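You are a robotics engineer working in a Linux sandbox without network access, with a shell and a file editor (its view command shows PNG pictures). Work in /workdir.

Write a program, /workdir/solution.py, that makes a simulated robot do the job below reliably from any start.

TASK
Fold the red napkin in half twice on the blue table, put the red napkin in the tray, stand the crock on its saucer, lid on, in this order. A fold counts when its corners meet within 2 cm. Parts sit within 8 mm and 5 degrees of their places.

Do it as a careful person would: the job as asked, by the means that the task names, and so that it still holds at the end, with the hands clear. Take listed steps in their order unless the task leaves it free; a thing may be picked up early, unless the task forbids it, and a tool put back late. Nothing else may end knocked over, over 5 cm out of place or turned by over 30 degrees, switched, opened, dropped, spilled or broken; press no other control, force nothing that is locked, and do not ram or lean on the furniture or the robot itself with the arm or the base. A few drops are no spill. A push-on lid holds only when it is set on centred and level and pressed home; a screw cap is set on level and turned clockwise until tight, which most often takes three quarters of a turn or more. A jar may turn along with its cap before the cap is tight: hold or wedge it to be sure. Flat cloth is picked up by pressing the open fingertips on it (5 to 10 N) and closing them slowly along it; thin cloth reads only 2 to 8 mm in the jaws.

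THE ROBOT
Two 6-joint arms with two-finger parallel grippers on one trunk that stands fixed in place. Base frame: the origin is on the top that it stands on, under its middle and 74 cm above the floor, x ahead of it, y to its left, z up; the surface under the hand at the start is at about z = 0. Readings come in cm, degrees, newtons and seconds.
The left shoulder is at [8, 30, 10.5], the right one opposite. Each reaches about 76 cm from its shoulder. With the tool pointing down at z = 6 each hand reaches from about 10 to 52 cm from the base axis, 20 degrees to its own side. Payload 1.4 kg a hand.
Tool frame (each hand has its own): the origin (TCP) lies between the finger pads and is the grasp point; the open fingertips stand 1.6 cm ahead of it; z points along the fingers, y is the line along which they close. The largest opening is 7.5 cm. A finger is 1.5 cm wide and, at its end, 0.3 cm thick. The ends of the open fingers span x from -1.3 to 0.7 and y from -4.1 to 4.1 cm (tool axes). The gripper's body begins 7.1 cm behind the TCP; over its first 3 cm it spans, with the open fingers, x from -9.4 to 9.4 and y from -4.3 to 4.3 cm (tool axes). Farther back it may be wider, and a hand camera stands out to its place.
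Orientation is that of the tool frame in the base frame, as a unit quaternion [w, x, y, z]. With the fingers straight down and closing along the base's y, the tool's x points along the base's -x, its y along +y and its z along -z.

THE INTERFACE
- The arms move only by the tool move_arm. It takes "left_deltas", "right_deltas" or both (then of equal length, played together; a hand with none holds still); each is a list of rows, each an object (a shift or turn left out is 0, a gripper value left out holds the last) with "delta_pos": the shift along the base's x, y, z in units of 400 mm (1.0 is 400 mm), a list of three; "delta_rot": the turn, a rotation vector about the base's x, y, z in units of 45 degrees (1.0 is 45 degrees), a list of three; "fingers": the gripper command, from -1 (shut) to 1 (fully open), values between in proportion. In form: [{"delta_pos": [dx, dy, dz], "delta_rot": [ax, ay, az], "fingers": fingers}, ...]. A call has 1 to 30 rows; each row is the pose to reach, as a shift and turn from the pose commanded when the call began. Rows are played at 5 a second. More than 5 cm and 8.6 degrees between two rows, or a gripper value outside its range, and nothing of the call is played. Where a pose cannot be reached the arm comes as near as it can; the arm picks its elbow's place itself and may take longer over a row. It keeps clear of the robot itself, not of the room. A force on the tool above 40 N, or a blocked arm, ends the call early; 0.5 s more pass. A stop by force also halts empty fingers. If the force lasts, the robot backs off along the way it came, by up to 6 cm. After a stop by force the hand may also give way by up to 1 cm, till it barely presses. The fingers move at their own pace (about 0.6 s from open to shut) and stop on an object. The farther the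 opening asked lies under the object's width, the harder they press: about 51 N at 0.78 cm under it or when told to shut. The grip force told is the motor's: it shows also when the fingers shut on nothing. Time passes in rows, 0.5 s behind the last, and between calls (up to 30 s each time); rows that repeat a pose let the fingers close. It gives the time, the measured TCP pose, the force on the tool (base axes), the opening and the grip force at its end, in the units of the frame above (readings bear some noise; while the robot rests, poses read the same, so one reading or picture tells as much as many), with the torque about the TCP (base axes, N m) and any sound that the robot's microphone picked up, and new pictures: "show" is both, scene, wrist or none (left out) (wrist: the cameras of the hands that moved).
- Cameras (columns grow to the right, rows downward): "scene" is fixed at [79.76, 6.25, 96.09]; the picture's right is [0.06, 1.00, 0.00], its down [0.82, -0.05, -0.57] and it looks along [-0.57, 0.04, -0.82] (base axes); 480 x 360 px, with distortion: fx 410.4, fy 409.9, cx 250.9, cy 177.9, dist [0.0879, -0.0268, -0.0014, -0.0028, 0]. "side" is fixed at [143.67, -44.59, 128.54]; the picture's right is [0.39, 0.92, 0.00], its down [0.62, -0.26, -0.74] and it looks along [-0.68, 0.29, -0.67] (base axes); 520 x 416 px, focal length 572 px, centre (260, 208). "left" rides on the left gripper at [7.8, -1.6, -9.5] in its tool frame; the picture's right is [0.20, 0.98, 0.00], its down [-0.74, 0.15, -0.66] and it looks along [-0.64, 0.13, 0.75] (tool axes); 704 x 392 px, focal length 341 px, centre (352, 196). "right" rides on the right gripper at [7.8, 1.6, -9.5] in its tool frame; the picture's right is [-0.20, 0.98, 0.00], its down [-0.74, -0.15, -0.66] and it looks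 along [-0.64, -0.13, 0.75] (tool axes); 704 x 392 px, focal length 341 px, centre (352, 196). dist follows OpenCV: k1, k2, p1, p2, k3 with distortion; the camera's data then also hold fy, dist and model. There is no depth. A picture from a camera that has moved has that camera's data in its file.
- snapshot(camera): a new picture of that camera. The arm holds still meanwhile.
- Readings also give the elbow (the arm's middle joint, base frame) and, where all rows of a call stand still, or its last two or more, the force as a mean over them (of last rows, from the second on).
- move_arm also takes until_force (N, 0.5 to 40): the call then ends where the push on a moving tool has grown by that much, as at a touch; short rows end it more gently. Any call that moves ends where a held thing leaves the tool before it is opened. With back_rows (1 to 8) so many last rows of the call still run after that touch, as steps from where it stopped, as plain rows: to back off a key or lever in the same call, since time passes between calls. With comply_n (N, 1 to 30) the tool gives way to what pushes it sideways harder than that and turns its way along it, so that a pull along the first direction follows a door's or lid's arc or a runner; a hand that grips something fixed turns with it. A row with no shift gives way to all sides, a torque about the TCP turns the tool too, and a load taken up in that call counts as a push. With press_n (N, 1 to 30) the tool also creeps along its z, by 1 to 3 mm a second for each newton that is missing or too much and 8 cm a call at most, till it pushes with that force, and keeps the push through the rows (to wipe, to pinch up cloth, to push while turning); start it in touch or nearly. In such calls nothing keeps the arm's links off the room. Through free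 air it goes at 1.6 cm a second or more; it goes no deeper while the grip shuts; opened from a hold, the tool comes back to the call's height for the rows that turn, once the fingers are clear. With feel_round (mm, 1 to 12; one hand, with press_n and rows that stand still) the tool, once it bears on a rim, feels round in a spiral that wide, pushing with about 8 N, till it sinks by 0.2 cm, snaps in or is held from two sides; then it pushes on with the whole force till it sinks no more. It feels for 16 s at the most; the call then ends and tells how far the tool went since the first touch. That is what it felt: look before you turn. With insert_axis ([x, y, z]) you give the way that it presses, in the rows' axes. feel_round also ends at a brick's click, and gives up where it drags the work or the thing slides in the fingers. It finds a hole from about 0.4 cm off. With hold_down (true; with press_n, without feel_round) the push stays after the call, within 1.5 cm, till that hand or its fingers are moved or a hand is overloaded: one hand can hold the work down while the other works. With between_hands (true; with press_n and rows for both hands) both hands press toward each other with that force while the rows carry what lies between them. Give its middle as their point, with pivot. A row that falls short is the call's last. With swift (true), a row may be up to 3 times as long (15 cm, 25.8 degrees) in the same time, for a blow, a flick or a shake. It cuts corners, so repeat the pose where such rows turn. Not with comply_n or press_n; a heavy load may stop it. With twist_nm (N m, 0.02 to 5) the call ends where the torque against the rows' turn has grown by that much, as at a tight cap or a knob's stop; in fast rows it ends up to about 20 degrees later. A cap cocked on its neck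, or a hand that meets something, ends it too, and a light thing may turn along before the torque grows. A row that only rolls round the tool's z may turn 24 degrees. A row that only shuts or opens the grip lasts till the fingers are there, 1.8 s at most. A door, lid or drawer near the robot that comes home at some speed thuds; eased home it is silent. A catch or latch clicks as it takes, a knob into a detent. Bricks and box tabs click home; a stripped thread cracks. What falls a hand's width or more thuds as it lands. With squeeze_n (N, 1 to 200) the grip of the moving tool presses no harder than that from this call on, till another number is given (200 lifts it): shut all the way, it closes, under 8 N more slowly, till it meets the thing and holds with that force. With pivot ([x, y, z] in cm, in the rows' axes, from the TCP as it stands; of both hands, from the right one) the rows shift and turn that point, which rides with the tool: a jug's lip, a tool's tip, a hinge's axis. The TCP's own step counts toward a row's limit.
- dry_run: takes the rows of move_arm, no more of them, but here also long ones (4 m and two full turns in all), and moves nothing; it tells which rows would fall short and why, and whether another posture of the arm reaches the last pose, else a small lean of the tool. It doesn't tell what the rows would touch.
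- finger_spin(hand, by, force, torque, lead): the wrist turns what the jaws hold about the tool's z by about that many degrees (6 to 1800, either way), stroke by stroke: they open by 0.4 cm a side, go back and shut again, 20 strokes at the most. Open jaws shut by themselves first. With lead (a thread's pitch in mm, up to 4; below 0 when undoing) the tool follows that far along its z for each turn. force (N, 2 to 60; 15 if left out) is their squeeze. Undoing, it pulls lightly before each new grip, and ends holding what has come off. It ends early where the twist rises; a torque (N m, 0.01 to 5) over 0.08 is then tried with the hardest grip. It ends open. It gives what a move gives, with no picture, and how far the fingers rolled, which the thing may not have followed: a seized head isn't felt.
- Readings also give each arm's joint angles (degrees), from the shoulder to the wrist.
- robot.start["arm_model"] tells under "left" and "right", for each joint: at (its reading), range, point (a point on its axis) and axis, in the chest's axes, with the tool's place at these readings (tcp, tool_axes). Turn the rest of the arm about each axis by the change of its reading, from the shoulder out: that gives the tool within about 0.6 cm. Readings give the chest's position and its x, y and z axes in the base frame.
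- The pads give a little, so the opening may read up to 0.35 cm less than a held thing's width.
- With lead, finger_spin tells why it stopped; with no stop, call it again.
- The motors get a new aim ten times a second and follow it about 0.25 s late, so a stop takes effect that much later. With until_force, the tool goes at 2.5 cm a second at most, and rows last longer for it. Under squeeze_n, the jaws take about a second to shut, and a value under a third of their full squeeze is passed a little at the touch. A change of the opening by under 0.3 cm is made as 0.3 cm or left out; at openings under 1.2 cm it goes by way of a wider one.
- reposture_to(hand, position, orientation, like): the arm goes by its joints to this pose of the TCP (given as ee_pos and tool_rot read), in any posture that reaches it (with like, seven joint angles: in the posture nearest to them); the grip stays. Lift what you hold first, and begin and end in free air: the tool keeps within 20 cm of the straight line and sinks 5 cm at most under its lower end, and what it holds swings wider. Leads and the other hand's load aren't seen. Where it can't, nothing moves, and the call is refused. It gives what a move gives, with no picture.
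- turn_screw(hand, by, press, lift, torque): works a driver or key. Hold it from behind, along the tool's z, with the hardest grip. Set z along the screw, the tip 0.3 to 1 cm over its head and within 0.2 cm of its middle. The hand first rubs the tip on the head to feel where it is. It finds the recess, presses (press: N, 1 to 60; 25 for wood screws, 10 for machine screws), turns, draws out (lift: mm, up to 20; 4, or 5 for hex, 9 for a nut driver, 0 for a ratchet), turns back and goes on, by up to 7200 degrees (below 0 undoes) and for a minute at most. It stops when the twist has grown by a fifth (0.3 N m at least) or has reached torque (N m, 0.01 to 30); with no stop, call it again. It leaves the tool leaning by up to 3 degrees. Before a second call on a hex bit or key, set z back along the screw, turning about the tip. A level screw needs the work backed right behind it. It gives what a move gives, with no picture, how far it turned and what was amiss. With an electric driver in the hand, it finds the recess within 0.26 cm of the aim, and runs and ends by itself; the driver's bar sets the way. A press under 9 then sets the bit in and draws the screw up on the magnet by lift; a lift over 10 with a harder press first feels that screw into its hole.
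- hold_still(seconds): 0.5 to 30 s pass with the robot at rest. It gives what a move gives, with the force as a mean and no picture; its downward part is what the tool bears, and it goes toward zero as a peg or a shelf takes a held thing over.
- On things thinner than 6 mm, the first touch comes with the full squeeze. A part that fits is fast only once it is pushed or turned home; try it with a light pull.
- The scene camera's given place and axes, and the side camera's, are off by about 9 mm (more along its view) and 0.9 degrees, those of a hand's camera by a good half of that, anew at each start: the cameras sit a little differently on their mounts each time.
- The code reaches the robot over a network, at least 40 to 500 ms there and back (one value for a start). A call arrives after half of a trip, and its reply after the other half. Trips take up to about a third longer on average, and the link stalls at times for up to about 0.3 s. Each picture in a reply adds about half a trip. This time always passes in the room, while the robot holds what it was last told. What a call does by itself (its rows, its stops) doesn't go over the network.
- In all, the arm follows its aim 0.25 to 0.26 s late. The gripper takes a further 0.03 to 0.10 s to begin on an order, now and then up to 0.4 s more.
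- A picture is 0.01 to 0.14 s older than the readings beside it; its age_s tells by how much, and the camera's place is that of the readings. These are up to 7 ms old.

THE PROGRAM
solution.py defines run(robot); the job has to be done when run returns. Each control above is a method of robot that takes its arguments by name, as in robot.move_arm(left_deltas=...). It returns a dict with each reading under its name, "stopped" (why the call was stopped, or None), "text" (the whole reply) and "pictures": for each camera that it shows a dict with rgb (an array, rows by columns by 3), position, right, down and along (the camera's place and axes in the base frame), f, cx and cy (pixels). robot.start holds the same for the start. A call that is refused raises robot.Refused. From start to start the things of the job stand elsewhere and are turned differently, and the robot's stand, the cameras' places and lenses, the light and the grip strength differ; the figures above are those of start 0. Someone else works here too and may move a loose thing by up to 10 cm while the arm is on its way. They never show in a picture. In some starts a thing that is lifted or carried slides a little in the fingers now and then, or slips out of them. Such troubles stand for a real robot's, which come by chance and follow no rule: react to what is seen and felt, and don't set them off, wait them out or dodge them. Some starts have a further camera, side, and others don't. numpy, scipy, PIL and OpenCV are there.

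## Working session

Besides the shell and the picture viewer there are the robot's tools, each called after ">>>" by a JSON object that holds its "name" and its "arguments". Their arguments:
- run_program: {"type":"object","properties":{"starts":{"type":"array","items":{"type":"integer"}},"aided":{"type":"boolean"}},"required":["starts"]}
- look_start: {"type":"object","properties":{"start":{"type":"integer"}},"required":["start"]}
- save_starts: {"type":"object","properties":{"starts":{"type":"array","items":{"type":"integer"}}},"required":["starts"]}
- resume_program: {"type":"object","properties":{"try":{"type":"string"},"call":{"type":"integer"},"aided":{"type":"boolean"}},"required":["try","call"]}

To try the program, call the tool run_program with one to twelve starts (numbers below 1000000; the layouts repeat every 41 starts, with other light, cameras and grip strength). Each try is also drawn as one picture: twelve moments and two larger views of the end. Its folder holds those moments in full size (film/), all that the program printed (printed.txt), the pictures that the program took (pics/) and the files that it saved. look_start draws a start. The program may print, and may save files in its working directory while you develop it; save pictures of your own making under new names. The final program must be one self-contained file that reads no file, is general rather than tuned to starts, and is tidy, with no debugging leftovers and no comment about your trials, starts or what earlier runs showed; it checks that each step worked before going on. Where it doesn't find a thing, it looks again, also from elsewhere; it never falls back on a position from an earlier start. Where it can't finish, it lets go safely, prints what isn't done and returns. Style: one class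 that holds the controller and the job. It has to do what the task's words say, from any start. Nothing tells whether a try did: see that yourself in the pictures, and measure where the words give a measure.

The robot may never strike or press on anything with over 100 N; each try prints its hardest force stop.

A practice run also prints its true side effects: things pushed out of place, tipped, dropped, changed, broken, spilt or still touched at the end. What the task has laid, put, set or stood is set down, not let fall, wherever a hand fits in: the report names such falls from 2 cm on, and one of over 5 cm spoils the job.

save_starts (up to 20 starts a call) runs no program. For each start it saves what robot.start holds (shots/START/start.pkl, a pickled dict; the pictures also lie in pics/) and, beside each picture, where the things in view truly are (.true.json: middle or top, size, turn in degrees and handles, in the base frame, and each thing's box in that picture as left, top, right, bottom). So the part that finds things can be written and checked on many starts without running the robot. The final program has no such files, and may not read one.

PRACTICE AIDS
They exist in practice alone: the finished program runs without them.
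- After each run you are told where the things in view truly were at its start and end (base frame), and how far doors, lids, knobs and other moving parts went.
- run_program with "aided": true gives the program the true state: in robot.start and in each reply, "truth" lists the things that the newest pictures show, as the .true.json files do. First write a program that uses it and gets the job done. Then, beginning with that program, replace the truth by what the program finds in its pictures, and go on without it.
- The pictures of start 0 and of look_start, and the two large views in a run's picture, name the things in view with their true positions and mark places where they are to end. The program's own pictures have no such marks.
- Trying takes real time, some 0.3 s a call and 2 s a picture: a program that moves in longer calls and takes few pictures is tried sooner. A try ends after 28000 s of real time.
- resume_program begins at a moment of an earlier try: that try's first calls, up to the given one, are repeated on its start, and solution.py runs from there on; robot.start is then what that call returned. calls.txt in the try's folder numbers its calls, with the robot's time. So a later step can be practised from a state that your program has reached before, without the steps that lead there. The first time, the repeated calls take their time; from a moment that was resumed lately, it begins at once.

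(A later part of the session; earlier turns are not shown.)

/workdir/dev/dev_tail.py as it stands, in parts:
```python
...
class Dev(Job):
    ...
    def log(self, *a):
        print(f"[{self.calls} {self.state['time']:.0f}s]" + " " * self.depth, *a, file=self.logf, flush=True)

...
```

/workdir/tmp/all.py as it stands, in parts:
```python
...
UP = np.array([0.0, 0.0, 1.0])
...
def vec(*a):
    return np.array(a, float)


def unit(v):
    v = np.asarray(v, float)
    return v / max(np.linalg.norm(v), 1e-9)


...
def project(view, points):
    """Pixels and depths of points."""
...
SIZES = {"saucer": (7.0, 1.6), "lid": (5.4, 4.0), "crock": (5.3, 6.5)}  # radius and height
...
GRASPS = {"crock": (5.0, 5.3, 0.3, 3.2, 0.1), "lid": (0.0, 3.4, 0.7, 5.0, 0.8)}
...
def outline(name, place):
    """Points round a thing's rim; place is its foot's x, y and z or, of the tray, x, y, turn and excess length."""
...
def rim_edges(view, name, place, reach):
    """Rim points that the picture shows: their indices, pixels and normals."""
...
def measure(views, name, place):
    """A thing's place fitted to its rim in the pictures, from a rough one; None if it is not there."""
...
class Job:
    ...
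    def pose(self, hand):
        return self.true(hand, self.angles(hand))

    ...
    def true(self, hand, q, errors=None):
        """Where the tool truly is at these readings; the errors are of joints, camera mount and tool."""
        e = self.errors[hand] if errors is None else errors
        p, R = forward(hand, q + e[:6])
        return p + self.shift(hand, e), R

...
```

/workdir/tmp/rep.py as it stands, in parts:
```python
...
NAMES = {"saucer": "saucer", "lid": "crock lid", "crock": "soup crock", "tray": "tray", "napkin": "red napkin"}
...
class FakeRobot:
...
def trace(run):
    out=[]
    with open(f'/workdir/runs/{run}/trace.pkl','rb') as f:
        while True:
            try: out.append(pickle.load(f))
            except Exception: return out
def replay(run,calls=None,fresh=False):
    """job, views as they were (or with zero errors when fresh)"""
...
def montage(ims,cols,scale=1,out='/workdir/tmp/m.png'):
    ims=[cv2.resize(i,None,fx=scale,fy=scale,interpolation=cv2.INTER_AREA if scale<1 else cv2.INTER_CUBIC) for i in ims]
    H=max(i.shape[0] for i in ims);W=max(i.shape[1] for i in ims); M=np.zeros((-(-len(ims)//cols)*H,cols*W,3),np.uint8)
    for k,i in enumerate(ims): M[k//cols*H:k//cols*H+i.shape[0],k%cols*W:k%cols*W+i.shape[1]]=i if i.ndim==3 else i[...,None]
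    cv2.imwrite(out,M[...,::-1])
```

```bash
cd /workdir; for s in $(ls -d runs/014_start* | sed 's/.*start//' | sort -n); do echo "== $s"; sed -n '/> stack/,$p' runs/014_start$s/log.txt | grep -v "moved\|nap \|> \|real\|Trace\|File\|\^\|lag" | sed 's/  */ /g' | cut -c1-130 | head -14; done 2>&1 | head -150
```

```text
== 0
[236 427s] locate saucer right [ 38.3 -15.86 0. ] err [-0.3 0.24] foot [0.0, 1.6] tilt 0
[238 430s] locate crock right [ 27.63 -35.51 0. ] err [ 0.03 -0.01] foot [0.0, 6.5] tilt 0
[240 432s] < move False
[248 442s] locate crock right [ 21.24 -42.2 0. ] err [ 0.04 -0.2 ] foot [0.0, 6.5] tilt 0
[250 446s] locate saucer right [ 38.4 -15.93 0. ] err [-0.2 0.17] foot [0.0, 1.6] tilt 0
[252 448s] locate crock right [ 21.15 -42.05 0. ] err [-0.05 -0.05] foot [0.0, 6.5] tilt 0
[274 476s] down [38.1, -16.5, 4.0] [0.4, 7.6] 3
[277 481s] < move True
[279 483s] locate crock right [ 37.93 -16.43 0.5 ] err [-0.17 0.07] foot [0.6, 7.1] tilt 0
[300 507s] down [39.4, -15.7, 4.0] [0.5, 7.5] 2
[303 511s] < move True
[305 513s] locate crock right [ 39.17 -15.61 0.5 ] err [-0.13 -0.01] foot [0.6, 7.2] tilt 1
[326 537s] down [38.1, -16.3, 4.1] [0.4, 7.7] 4
[329 541s] < move True
== 1
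[170 305s] locate saucer right [ 40.01 -73.28 -0. ] err [-0.19 -0.08] foot [0.0, 1.6] tilt 0
[172 307s] locate crock right [ 24.51 -78.45 0. ] err [ 0.51 -1.05] foot [0.0, 6.5] tilt 0
[192 330s] down [40.3, -73.6, 4.2] [0.4, 8.0] 5
[193 330s] ! move_arm ["right hand out of reach, approached as far as the arm can: row 1 (row 1: the arm can't take that pose from
[195 333s] ! move_arm ["right hand out of reach, approached as far as the arm can: row 1 (row 1: the arm can't take that pose from
[195 334s] < move True
[197 336s] locate crock right [ 40.19 -73.72 0.5 ] err [-0.31 -0.12] foot [0.6, 7.1] tilt 0
[218 358s] down [39.8, -72.9, 4.1] [0.3, 7.9] 4
[219 358s] ! move_arm ["right hand out of reach, approached as far as the arm can: row 1 (row 1: the arm can't take that pose from
[221 362s] < move True
 return self.view(name, self.robot.snapshot(camera=name)["pictures"][name])
 v = super().view(name, picture)
 return self.placed(view)
 p, R = self.true(view["name"], view["q"], e)
== 2
[230 444s] locate saucer right [ 38.23 -15.43 -0. ] err [-0.17 0.07] foot [0.0, 1.6] tilt 0
[232 446s] locate crock right [ 30.48 -33.62 0. ] err [-0.12 -0.02] foot [0.0, 6.5] tilt 0
[245 462s] < move False
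[250 469s] locate crock right [ 39.78 -37.66 0. ] err [-0.02 -0.06] foot [0.0, 6.5] tilt 0
[252 471s] locate saucer right [ 38.46 -15.53 -0. ] err [ 0.06 -0.03] foot [0.0, 1.6] tilt 0
[254 473s] locate crock right [ 39.75 -37.62 0. ] err [-0.05 -0.02] foot [0.0, 6.5] tilt 0
[276 501s] down [38.0, -16.1, 4.1] [0.3, 7.8] 4
[279 504s] < move True
[281 506s] locate crock right [ 37.9 -16.05 0.5 ] err [-0.1 -0.15] foot [0.6, 7.1] tilt 0
[299 527s] down [38.1, -15.9, 4.0] [0.4, 7.6] 3
[302 531s] < move True
[304 533s] locate crock right [ 37.95 -15.88 0.5 ] err [-0.05 -0.08] foot [0.6, 7.1] tilt 0
[323 556s] down [38.1, -16.2, 4.0] [0.4, 7.7] 3
[326 560s] < move True
== 3
[247 478s] locate saucer right [ 40.74 -20.98 0. ] err [-0.26 0.22] foot [0.0, 1.6] tilt 0
[249 481s] locate crock right [ 23.27 -40.05 0. ] err [-0.13 -0.05] foot [0.0, 6.5] tilt 0
[271 508s] down [40.3, -21.3, 4.0] [0.4, 7.7] 3
[274 512s] < move True
[276 514s] locate crock right [ 40.14 -21.24 0.5 ] err [-0.16 -0.04] foot [0.6, 7.1] tilt 0
[299 540s] down [40.4, -21.0, 4.0] [0.4, 7.7] 3
[302 544s] < move True
[304 546s] locate crock right [ 40.2 -20.99 0.5 ] err [-0.1 -0.09] foot [0.6, 7.1] tilt 0
[327 572s] down [40.1, -21.6, 4.0] [0.4, 7.6] 3
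[330 576s] < move True
[332 578s] locate crock right [ 40.15 -21.35 0.5 ] err [-0.15 -0.05] foot [0.6, 7.2] tilt 1
[356 604s] down [40.6, -21.0, 4.0] [0.4, 7.5] 2
[359 608s] < move True
[361 610s] locate crock right [ 40.45 -20.88 0.5 ] err [-0.15 0.02] foot [0.6, 7.1] tilt 0
== 5
[160 341s] locate saucer right [ 46.37 -22.35 -0. ] err [-0.13 0.15] foot [0.0, 1.6] tilt 0
[162 343s] locate crock right [ 24.81 -24.31 0. ] err [ 0.01 -0.01] foot [0.0, 6.5] tilt 0
[178 370s] down [47.2, -23.0, 4.1] [0.3, 7.8] 4
[181 375s] < move True
[183 377s] locate crock right [ 46.99 -22.69 0.5 ] err [-0.11 0.01] foot [0.6, 7.1] tilt 0
[202 405s] down [45.7, -22.3, 4.1] [0.3, 7.9] 5
[203 405s] ! move_arm ["right hand out of reach, approached as far as the arm can: row 1 (row 1: the arm can't take that pose from
[205 410s] < move True
[207 412s] locate crock right [ 45.89 -22.26 0.5 ] err [-0.01 0.04] foot [0.6, 7.1] tilt 0
[231 447s] down [45.9, -22.5, 4.1] [0.3, 8.0] 5
[234 452s] < move True
[236 454s] locate crock right [ 45.9 -22.31 0.5 ] err [-0.1 0.09] foot [0.6, 7.1] tilt 0
[257 483s] down [46.5, -22.6, 4.3] [0.2, 8.4] 8
[260 488s] < move True
== 6
[278 430s] locate saucer left [42.72 2.71 0. ] err [ 0.12 -0.09] foot [0.0, 1.6] tilt 0
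[280 432s] locate crock right [18.41 -1.18 0. ] err [-0.09 0.12] foot [0.0, 6.5] tilt 0
[300 453s] down [42.1, 2.5, 4.2] [0.3, 8.0] 5
[303 456s] < move True
[305 458s] locate crock left [42.38 2.42 0.5 ] err [0.18 0.12] foot [0.6, 7.1] tilt 0
[325 477s] down [42.3, 1.7, 4.2] [0.4, 7.9] 4
[328 480s] < move True
[330 481s] locate crock left [42.53 2.1 0.5 ] err [-0.07 0.1 ] foot [0.5, 7.3] tilt 1
[350 499s] down [42.5, 1.6, 4.2] [0.3, 8.0] 5
[353 502s] < move True
[355 504s] locate crock left [42.67 2.09 0.5 ] err [-0.03 0.19] foot [0.6, 7.3] tilt 1
[375 521s] down [42.2, 1.6, 4.3] [0.4, 8.1] 5
[378 524s] < move True
[380 526s] locate crock left [42.51 2.05 0.5 ] err [0.01 0.15] foot [0.5, 7.3] tilt 1
== 9
[268 446s] locate saucer right [ 45.17 -30.42 -0. ] err [0.17 0.18] foot [0.0, 1.6] tilt 0
[270 447s] locate crock right [ 22.45 -43.89 0. ] err [-0.05 -0.09] foot [0.0, 6.5] tilt 0
[292 473s] down [44.4, -30.7, 4.0] [0.5, 7.5] 3
[295 476s] < move True
[297 479s] locate crock right [ 44.58 -30.68 0.5 ] err [0.18 0.02] foot [0.6, 7.1] tilt 0
[320 502s] down [44.7, -30.4, 4.0] [0.5, 7.5] 3
[323 505s] < move True
[325 507s] locate crock right [ 44.85 -30.41 0.5 ] err [ 0.15 -0.01] foot [0.6, 7.1] tilt 0
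[327 509s] locate crock right [ 44.85 -30.43 0.5 ] err [ 0.15 -0.03] foot [0.6, 7.1] tilt 0
[329 511s] locate lid right [ 12.4 -11.39 0. ] err [-0.1 0.01] foot [0.0, 4.0] tilt 0
[350 537s] down [44.6, -30.4, 8.5] [6.3, 10.6] 1
[353 540s] < move True
[355 542s] locate lid right [ 44.85 -30.35 6.2 ] err [ 0.15 -0.05] foot [6.4, 10.4] tilt 0
== 11
[242 428s] locate saucer right [ 43.59 -29.2 -0. ] err [-0.21 0.2 ] foot [0.0, 1.6] tilt 0
[244 430s] locate crock right [ 23.75 -35.57 0. ] err [-0.15 0.03] foot [0.0, 6.5] tilt 0
[265 451s] down [43.4, -29.4, 4.0] [0.5, 7.5] 3
[268 455s] < move True
[270 457s] locate crock right [ 43.24 -29.23 0.5 ] err [-0.16 0.07] foot [0.6, 7.1] tilt 0
[272 458s] locate crock right [ 43.3 -29.27 0.5 ] err [-0.1 0.03] foot [0.6, 7.1] tilt 0
[274 460s] locate lid right [13.2 -5.64 -0. ] err [-0.3 0.06] foot [0.0, 4.0] tilt 0
[294 483s] down [43.3, -29.3, 8.6] [6.3, 10.8] 2
[297 487s] < move True
[299 488s] locate lid right [ 43.29 -29.31 6.2 ] err [-0.01 -0.01] foot [6.4, 10.4] tilt 0
== 13
[315 571s] locate saucer right [ 42.9 -11.83 -0. ] err [0.1 0.07] foot [0.0, 1.6] tilt 0
[317 573s] locate crock right [ 22.85 -19.11 0. ] err [ 0.05 -0.11] foot [0.0, 6.5] tilt 0
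[330 587s] < move False
[335 593s] locate crock right [ 17.27 -17.28 0. ] err [ 0.07 -0.08] foot [0.0, 6.5] tilt 0
[337 595s] locate saucer right [ 42.82 -11.88 -0. ] err [0.02 0.02] foot [0.0, 1.6] tilt 0
[339 596s] locate crock right [ 17.25 -17.27 0. ] err [ 0.05 -0.07] foot [0.0, 6.5] tilt 0
[357 618s] down [42.2, -12.0, 4.0] [0.5, 7.5] 3
[360 621s] < move True
[362 623s] locate crock right [ 42.4 -12.04 0.5 ] err [ 0.2 -0.14] foot [0.6, 7.1] tilt 0
[382 644s] down [42.6, -12.2, 4.0] [0.5, 7.5] 2
[385 647s] < move True
[387 649s] locate crock right [ 42.79 -12.3 0.5 ] err [ 0.19 -0.2 ] foot [0.6, 7.1] tilt 0
[389 651s] locate crock right [ 42.79 -12.29 0.5 ] err [ 0.19 -0.19] foot [0.6, 7.1] tilt 0
[391 654s] locate lid left [14.39 4.83 -0. ] err [-0.11 -0.17] foot [0.0, 4.0] tilt 0
== 19
[220 362s] ! move_arm ['right hand out of reach, approached as far as the arm can: row 3 (row 3: joint 4 at its end (1 is at the s
[224 368s] locate saucer right [31.95 -7.21 0. ] err [-0.05 0.19] foot [0.0, 1.6] tilt 0
[226 370s] locate crock right [ 20.41 -34.17 0. ] err [-0.29 0.03] foot [0.0, 6.5] tilt 0
[246 394s] down [31.4, -8.0, 4.0] [0.5, 7.5] 3
[249 397s] < move True
[251 399s] locate crock right [31.58 -7.78 0.5 ] err [0.18 0.12] foot [0.6, 7.2] tilt 0
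[273 421s] down [31.6, -8.1, 4.0] [0.5, 7.4] 2
[276 424s] < move True
[278 426s] locate crock right [31.53 -7.78 0.5 ] err [0.03 0.12] foot [0.6, 7.1] tilt 0
[296 444s] down [31.4, -8.1, 4.0] [0.4, 7.7] 3
[299 448s] < move True
[301 450s] locate crock right [31.42 -7.83 0.5 ] err [0.02 0.07] foot [0.6, 7.2] tilt 0
[322 471s] down [31.7, -7.9, 4.0] [0.5, 7.5] 2
[325 474s] < move True
== 22
[249 446s] locate saucer right [ 40.96 -17.93 -0. ] err [-0.14 0.07] foot [0.0, 1.6] tilt 0
[251 448s] locate crock right [ 36.15 -35.79 0. ] err [-0.05 -0.09] foot [0.0, 6.5] tilt 0
[270 469s] down [41.4, -17.9, 4.3] [0.2, 8.4] 8
[273 472s] < move True
```

```bash
cd /workdir; diff dev_bak014/p7_crock.py dev/p7_crock.py | head -70; cat > tmp/crk.py <<'E'
exec(open('/workdir/tmp/rep.py').read())
import re
for d in sorted(glob.glob('/workdir/runs/014_start*')):
    run=d.split('/')[-1]; L=open(d+'/log.txt').read().split('\n'); T=trace(run); V=[t for t in T if t[0]=='view']; M={t[1]:t for t in T if t[0]=='move'}
    j=Job(FakeRobot(V[0][4])); j.errors=V[-1][5]; out=[]
    for i,l in enumerate(L):
        m=re.match(r'\[(\d+) \d+s\]\s+down (left|right)',l)
        if not m: continue
        c,h=int(m[1]),m[2]; j.state=M[c][3]; p,R=j.pose(h)
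        nxt=[v for v in V if v[1]>c]
        if not nxt: continue
        tr=nxt[0][7]; dn=json.loads(re.search(r'down (\[.*?\])',L[i+1])[1]); tilt=L[i+1].split()[-1]
        if dn[2]>6: name,base='crock lid','soup crock'
        else: name,base='soup crock','saucer'
        fin=np.array(tr[name]['centre'][:2]); goal=np.array(tr[base]['centre'][:2]); u=unit(fin-p[:2]); w=vec(-u[1],u[0])
        if name=='crock lid': out.append(f"lid {np.linalg.norm(fin-goal):.2f}"); continue
        out.append(f"[t{tilt} along {(fin-goal)@u:+.2f} side {(fin-goal)@w:+.2f} d {np.linalg.norm(fin-p[:2]):.2f} ln {math.degrees(math.acos(min(1,-R[2,2]))):.0f}]")
    print(run[9:],*out)
E
python3 tmp/crk.py
```

```text
0 [t3 along -0.28 side +0.58 d 5.06 ln 2] [t2 along +0.34 side -0.79 d 4.96 ln 1] [t4 along +0.06 side +0.60 d 5.09 ln 2] [t2 along -0.30 side +0.57 d 5.18 ln 2] lid 0.14
1 [t5 along +0.03 side -0.50 d 5.27 ln 32]
11 [t3 along +0.04 side +0.41 d 5.11 ln 2] lid 0.10
13 [t3 along +0.18 side +0.57 d 5.20 ln 1] [t2 along -0.13 side +0.25 d 5.25 ln 2] lid 0.14
19 [t3 along -0.06 side +0.78 d 5.00 ln 2] [t2 along -0.15 side +0.69 d 5.18 ln 2] [t3 along -0.08 side +0.78 d 5.09 ln 1] [t2 along -0.12 side +0.55 d 5.08 ln 1] [t1 along -0.16 side +0.69 d 5.11 ln 2] lid 0.10
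2 [t4 along -0.29 side +0.49 d 5.26 ln 1] [t3 along -0.19 side +0.46 d 5.07 ln 1] [t3 along -0.38 side +0.52 d 5.25 ln 2] [t3 along -0.29 side +0.49 d 5.03 ln 1] lid 0.14
22 [t8 along +0.19 side -0.06 d 5.00 ln 2] lid 0.14
29 lid 0.00
3 [t3 along +0.05 side +0.70 d 5.15 ln 1] [t3 along +0.37 side +0.67 d 5.11 ln 2] [t3 along -0.08 side +0.70 d 5.35 ln 2] [t2 along +0.33 side +0.38 d 5.02 ln 2] lid 0.00
5 [t4 along +0.21 side -0.60 d 4.99 ln 1] [t5 along -0.44 side +0.45 d 5.10 ln 1] [t5 along -0.25 side +0.45 d 5.06 ln 2] [t8 along +0.08 side +0.05 d 5.14 ln 2] lid 0.00
6 [t0 along +20.01 side +14.04 d 13.70 ln 11] [t5 along +0.20 side -0.61 d 5.22 ln 3] [t4 along +0.22 side -0.77 d 5.14 ln 1] [t5 along +0.35 side -0.83 d 5.09 ln 1] [t5 along +0.16 side -0.89 d 5.13 ln 2] [t5 along -0.44 side +0.38 d 5.38 ln 1] lid 0.20
9 [t3 along -0.18 side +0.58 d 5.13 ln 2] [t3 along +0.16 side +0.32 d 4.87 ln 2] lid 0.14
```

```bash
cd /workdir; cat > tmp/crk2.py <<'E'
exec(open('/workdir/tmp/rep.py').read())
import re
ims=[]
def measure3(views,name,place):
    place=np.array(place,float)
    def misfit(x):
        rim=outline(name,x); return np.concatenate([((project(v, rim[k])[0] - uv) * normal).sum(1) for v, k, uv, normal in seen])
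    for reach in (22,10,5):
        seen=[(v,*rim_edges(v,name,place,reach)) for v in views]
        if sum(len(s[1]) for s in seen)<12: return None,0
        place=optimize.least_squares(misfit,place,loss='cauchy',f_scale=reach/4).x
    return place,len(seen[0][1])
for d in sorted(glob.glob('/workdir/runs/014_start*')):
    run=d.split('/')[-1]; L=open(d+'/log.txt').read().split('\n'); T=trace(run); V=[t for t in T if t[0]=='view']; M={t[1]:t for t in T if t[0]=='move'}
    ev=[(int(m[1]),m[2],json.loads(re.search(r'down (\[.*?\])',L[i+1])[1])) for i,l in enumerate(L) for m in [re.match(r'\[(\d+) \d+s\]\s+down (left|right)',l)] if m]
    calls={c:max(v[1] for v in V if v[1]<c) for c,h,dn in ev}
    if not ev: continue
    j,W=replay(run,set(calls.values())); W={v['call']:v for v in W}
    for c,h,dn in ev[:3]:
        v=W[calls[c]]; name='lid' if dn[2]>6 else 'crock'; t=v['truth'][NAMES[name]]; p,R=j.true(h,v['q'])
        aside,height,depth=GRASPS[name][:3]; cen=vec(*t['centre']); side=np.sign((cen-p)@R[:,1]) if name=='crock' else 0
        nom=p+depth*R[:,2]+side*aside*R[:,1]-height*UP
        s2=measure([v],name,nom); s3,n=measure3([v],name,nom); true=cen-vec(0,0,SIZES[name][1]/2)
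        nx=[u for u in V if u[1]>c]; fin=vec(*nx[0][7][NAMES[name]]['centre']) if nx else cen; j.state=M[c][3]; p1,R1=j.pose(h); nom1=p1+depth*R1[:,2]+side*aside*R1[:,1]
        B=np.array([unit(R[:,0]*(1,1,0)),unit(R[:,1]*(1,1,0))*(side or 1),UP]); f=lambda x:'None' if x is None else str(np.round(B@(x-nom),2))
        print(run[9:],name,'tilt',t['tilt'],'true',f(true),'2d',f(s2),'3d',f(s3),n,'final-nom',np.round(B@(fin-nom1),2)[:2])
        if len(ims)<4 and name=='crock' and c==ev[0][0]:
            im=v['rgb'].copy()
            for u in project(v,outline(name,nom))[0]: cv2.circle(im,tuple(u.astype(int).tolist()),2,(0,255,0),-1)
            ims.append(im)
montage(ims,2,.8)
E
rm -f tmp/m.png; python3 tmp/crk2.py
```

```text
0 crock tilt 3 true [-1.   -0.05  0.34] 2d [-1.38  0.34  0.  ] 3d [-1.75  0.69 -0.3 ] 16 final-nom [-0.94 -0.02]
0 crock tilt 2 true [-1.13 -0.26  0.61] 2d None 3d None 0 final-nom [-0.99 -0.14]
0 crock tilt 5 true [-0.73 -0.02  0.07] 2d [-1.08  0.11  0.  ] 3d [-1.45  0.63 -0.51] 28 final-nom [-0.7   0.04]
1 crock tilt 5 true [-0.1  -0.03  0.22] 2d None 3d None 0 final-nom [-0.31  0.25]
1 crock tilt 5 true [-0.02  0.12 -0.1 ] 2d None 3d None 0 final-nom [0.14 0.13]
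11 crock tilt 3 true [-0.88 -0.26  0.15] 2d [-1.03  0.11  0.  ] 3d [-0.96  0.02  0.08] 27 final-nom [-0.88  0.04]
11 lid tilt 1 true [-0.23  0.03  0.27] 2d [-0.24  0.01  0.  ] 3d [-0.23  0.01  0.04] 19 final-nom [-0.42  0.1 ]
13 crock tilt 3 true [-0.89  0.12  0.03] 2d [-1.1   0.01  0.  ] 3d [-1.63  0.52 -0.5 ] 23 final-nom [-0.75  0.15]
13 crock tilt 2 true [-1.    0.06  0.22] 2d [-1.45  0.21  0.  ] 3d [-1.1  -0.15  0.34] 28 final-nom [-0.86  0.18]
13 lid tilt 0 true [0.78 0.31 0.4 ] 2d None 3d [0.61 0.05 0.18] 18 final-nom [0.86 0.29]
19 crock tilt 5 true [-0.49  0.01  0.1 ] 2d [-1.29  0.19  0.  ] 3d [-2.    0.95 -0.81] 23 final-nom [-0.51 -0.02]
19 crock tilt 3 true [-0.68  0.    0.12] 2d [-1.46  0.3   0.  ] 3d [-0.91 -0.31  0.64] 27 final-nom [-0.75  0.12]
19 crock tilt 4 true [-0.49 -0.11  0.18] 2d [-1.34  0.21  0.  ] 3d [-1.7   0.62 -0.44] 26 final-nom [-0.64  0.06]
2 crock tilt 4 true [-0.78  0.04  0.21] 2d [-1.21  0.31  0.  ] 3d [-1.74  0.89 -0.49] 20 final-nom [-0.88  0.19]
2 crock tilt 3 true [-0.88 -0.24  0.17] 2d [-1.16  0.08  0.  ] 3d [-1.24  0.2  -0.11] 30 final-nom [-0.8  0. ]
2 crock tilt 4 true [-0.76 -0.13  0.34] 2d [-1.38  0.4   0.  ] 3d [-1.75  0.83 -0.36] 22 final-nom [-0.81  0.19]
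22 crock tilt 9 true [-0.47 -0.05 -0.09] 2d None 3d [-0.7   0.79 -0.62] 16 final-nom [-0.15 -0.  ]
22 lid tilt 6 true [-0.17  0.08  0.18] 2d [0.05 0.03 0.  ] 3d [0.07 0.05 0.21] 22 final-nom [-0.12  0.08]
29 lid tilt 2 true [ 0.46 -0.05 -0.41] 2d None 3d None 0 final-nom [ 0.42 -0.05]
3 crock tilt 4 true [-0.9  -0.24  0.3 ] 2d [-1.39  0.15  0.  ] 3d [-2.1   0.78 -0.64] 21 final-nom [-0.88  0.08]
3 crock tilt 4 true [-0.84 -0.11  0.16] 2d [-1.09 -0.09  0.  ] 3d [-0.88 -0.32  0.31] 30 final-nom [-0.78  0.05]
3 crock tilt 4 true [-1.01 -0.14  0.55] 2d [-1.7   0.38  0.  ] 3d [-2.13  0.71 -0.33] 16 final-nom [-1.22  0.21]
5 crock tilt 4 true [-0.88 -0.18  0.09] 2d None 3d [-0.81  0.16  0.16] 17 final-nom [-0.74 -0.07]
5 crock tilt 4 true [-1.05 -0.24  0.29] 2d [-1.42  0.28  0.  ] 3d [-0.96 -0.29  0.59] 27 final-nom [-1.17 -0.05]
5 crock tilt 5 true [-0.86 -0.09 -0.02] 2d [-1.14  0.22  0.  ] 3d [-0.65  0.06  0.27] 18 final-nom [-0.95 -0.03]
6 crock tilt 0 true [ 4.77  8.17 -0.24] 2d None 3d None 0 final-nom [4.5  7.96]
6 crock tilt 3 true [-0.7   0.1   0.25] 2d [-1.61  0.51  0.  ] 3d [-0.82 -0.47  0.89] 22 final-nom [-0.91  0.14]
6 crock tilt 4 true [-1.24 -0.12  0.61] 2d None 3d None 0 final-nom [-0.85  0.07]
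9 crock tilt 4 true [-0.72 -0.26  0.19] 2d [-1.41  0.32  0.  ] 3d [-1.89  0.81 -0.41] 18 final-nom [-0.64  0.09]
9 crock tilt 4 true [-0.48 -0.28 -0.22] 2d [-0.99 -0.09  0.  ] 3d [-1.37  0.41 -0.47] 23 final-nom [-0.62 -0.17]
9 lid tilt 1 true [ 0.39 -0.07  0.23] 2d [ 0.32 -0.03  0.  ] 3d [0.32 0.02 0.18] 25 final-nom [0.46 0.06]
```

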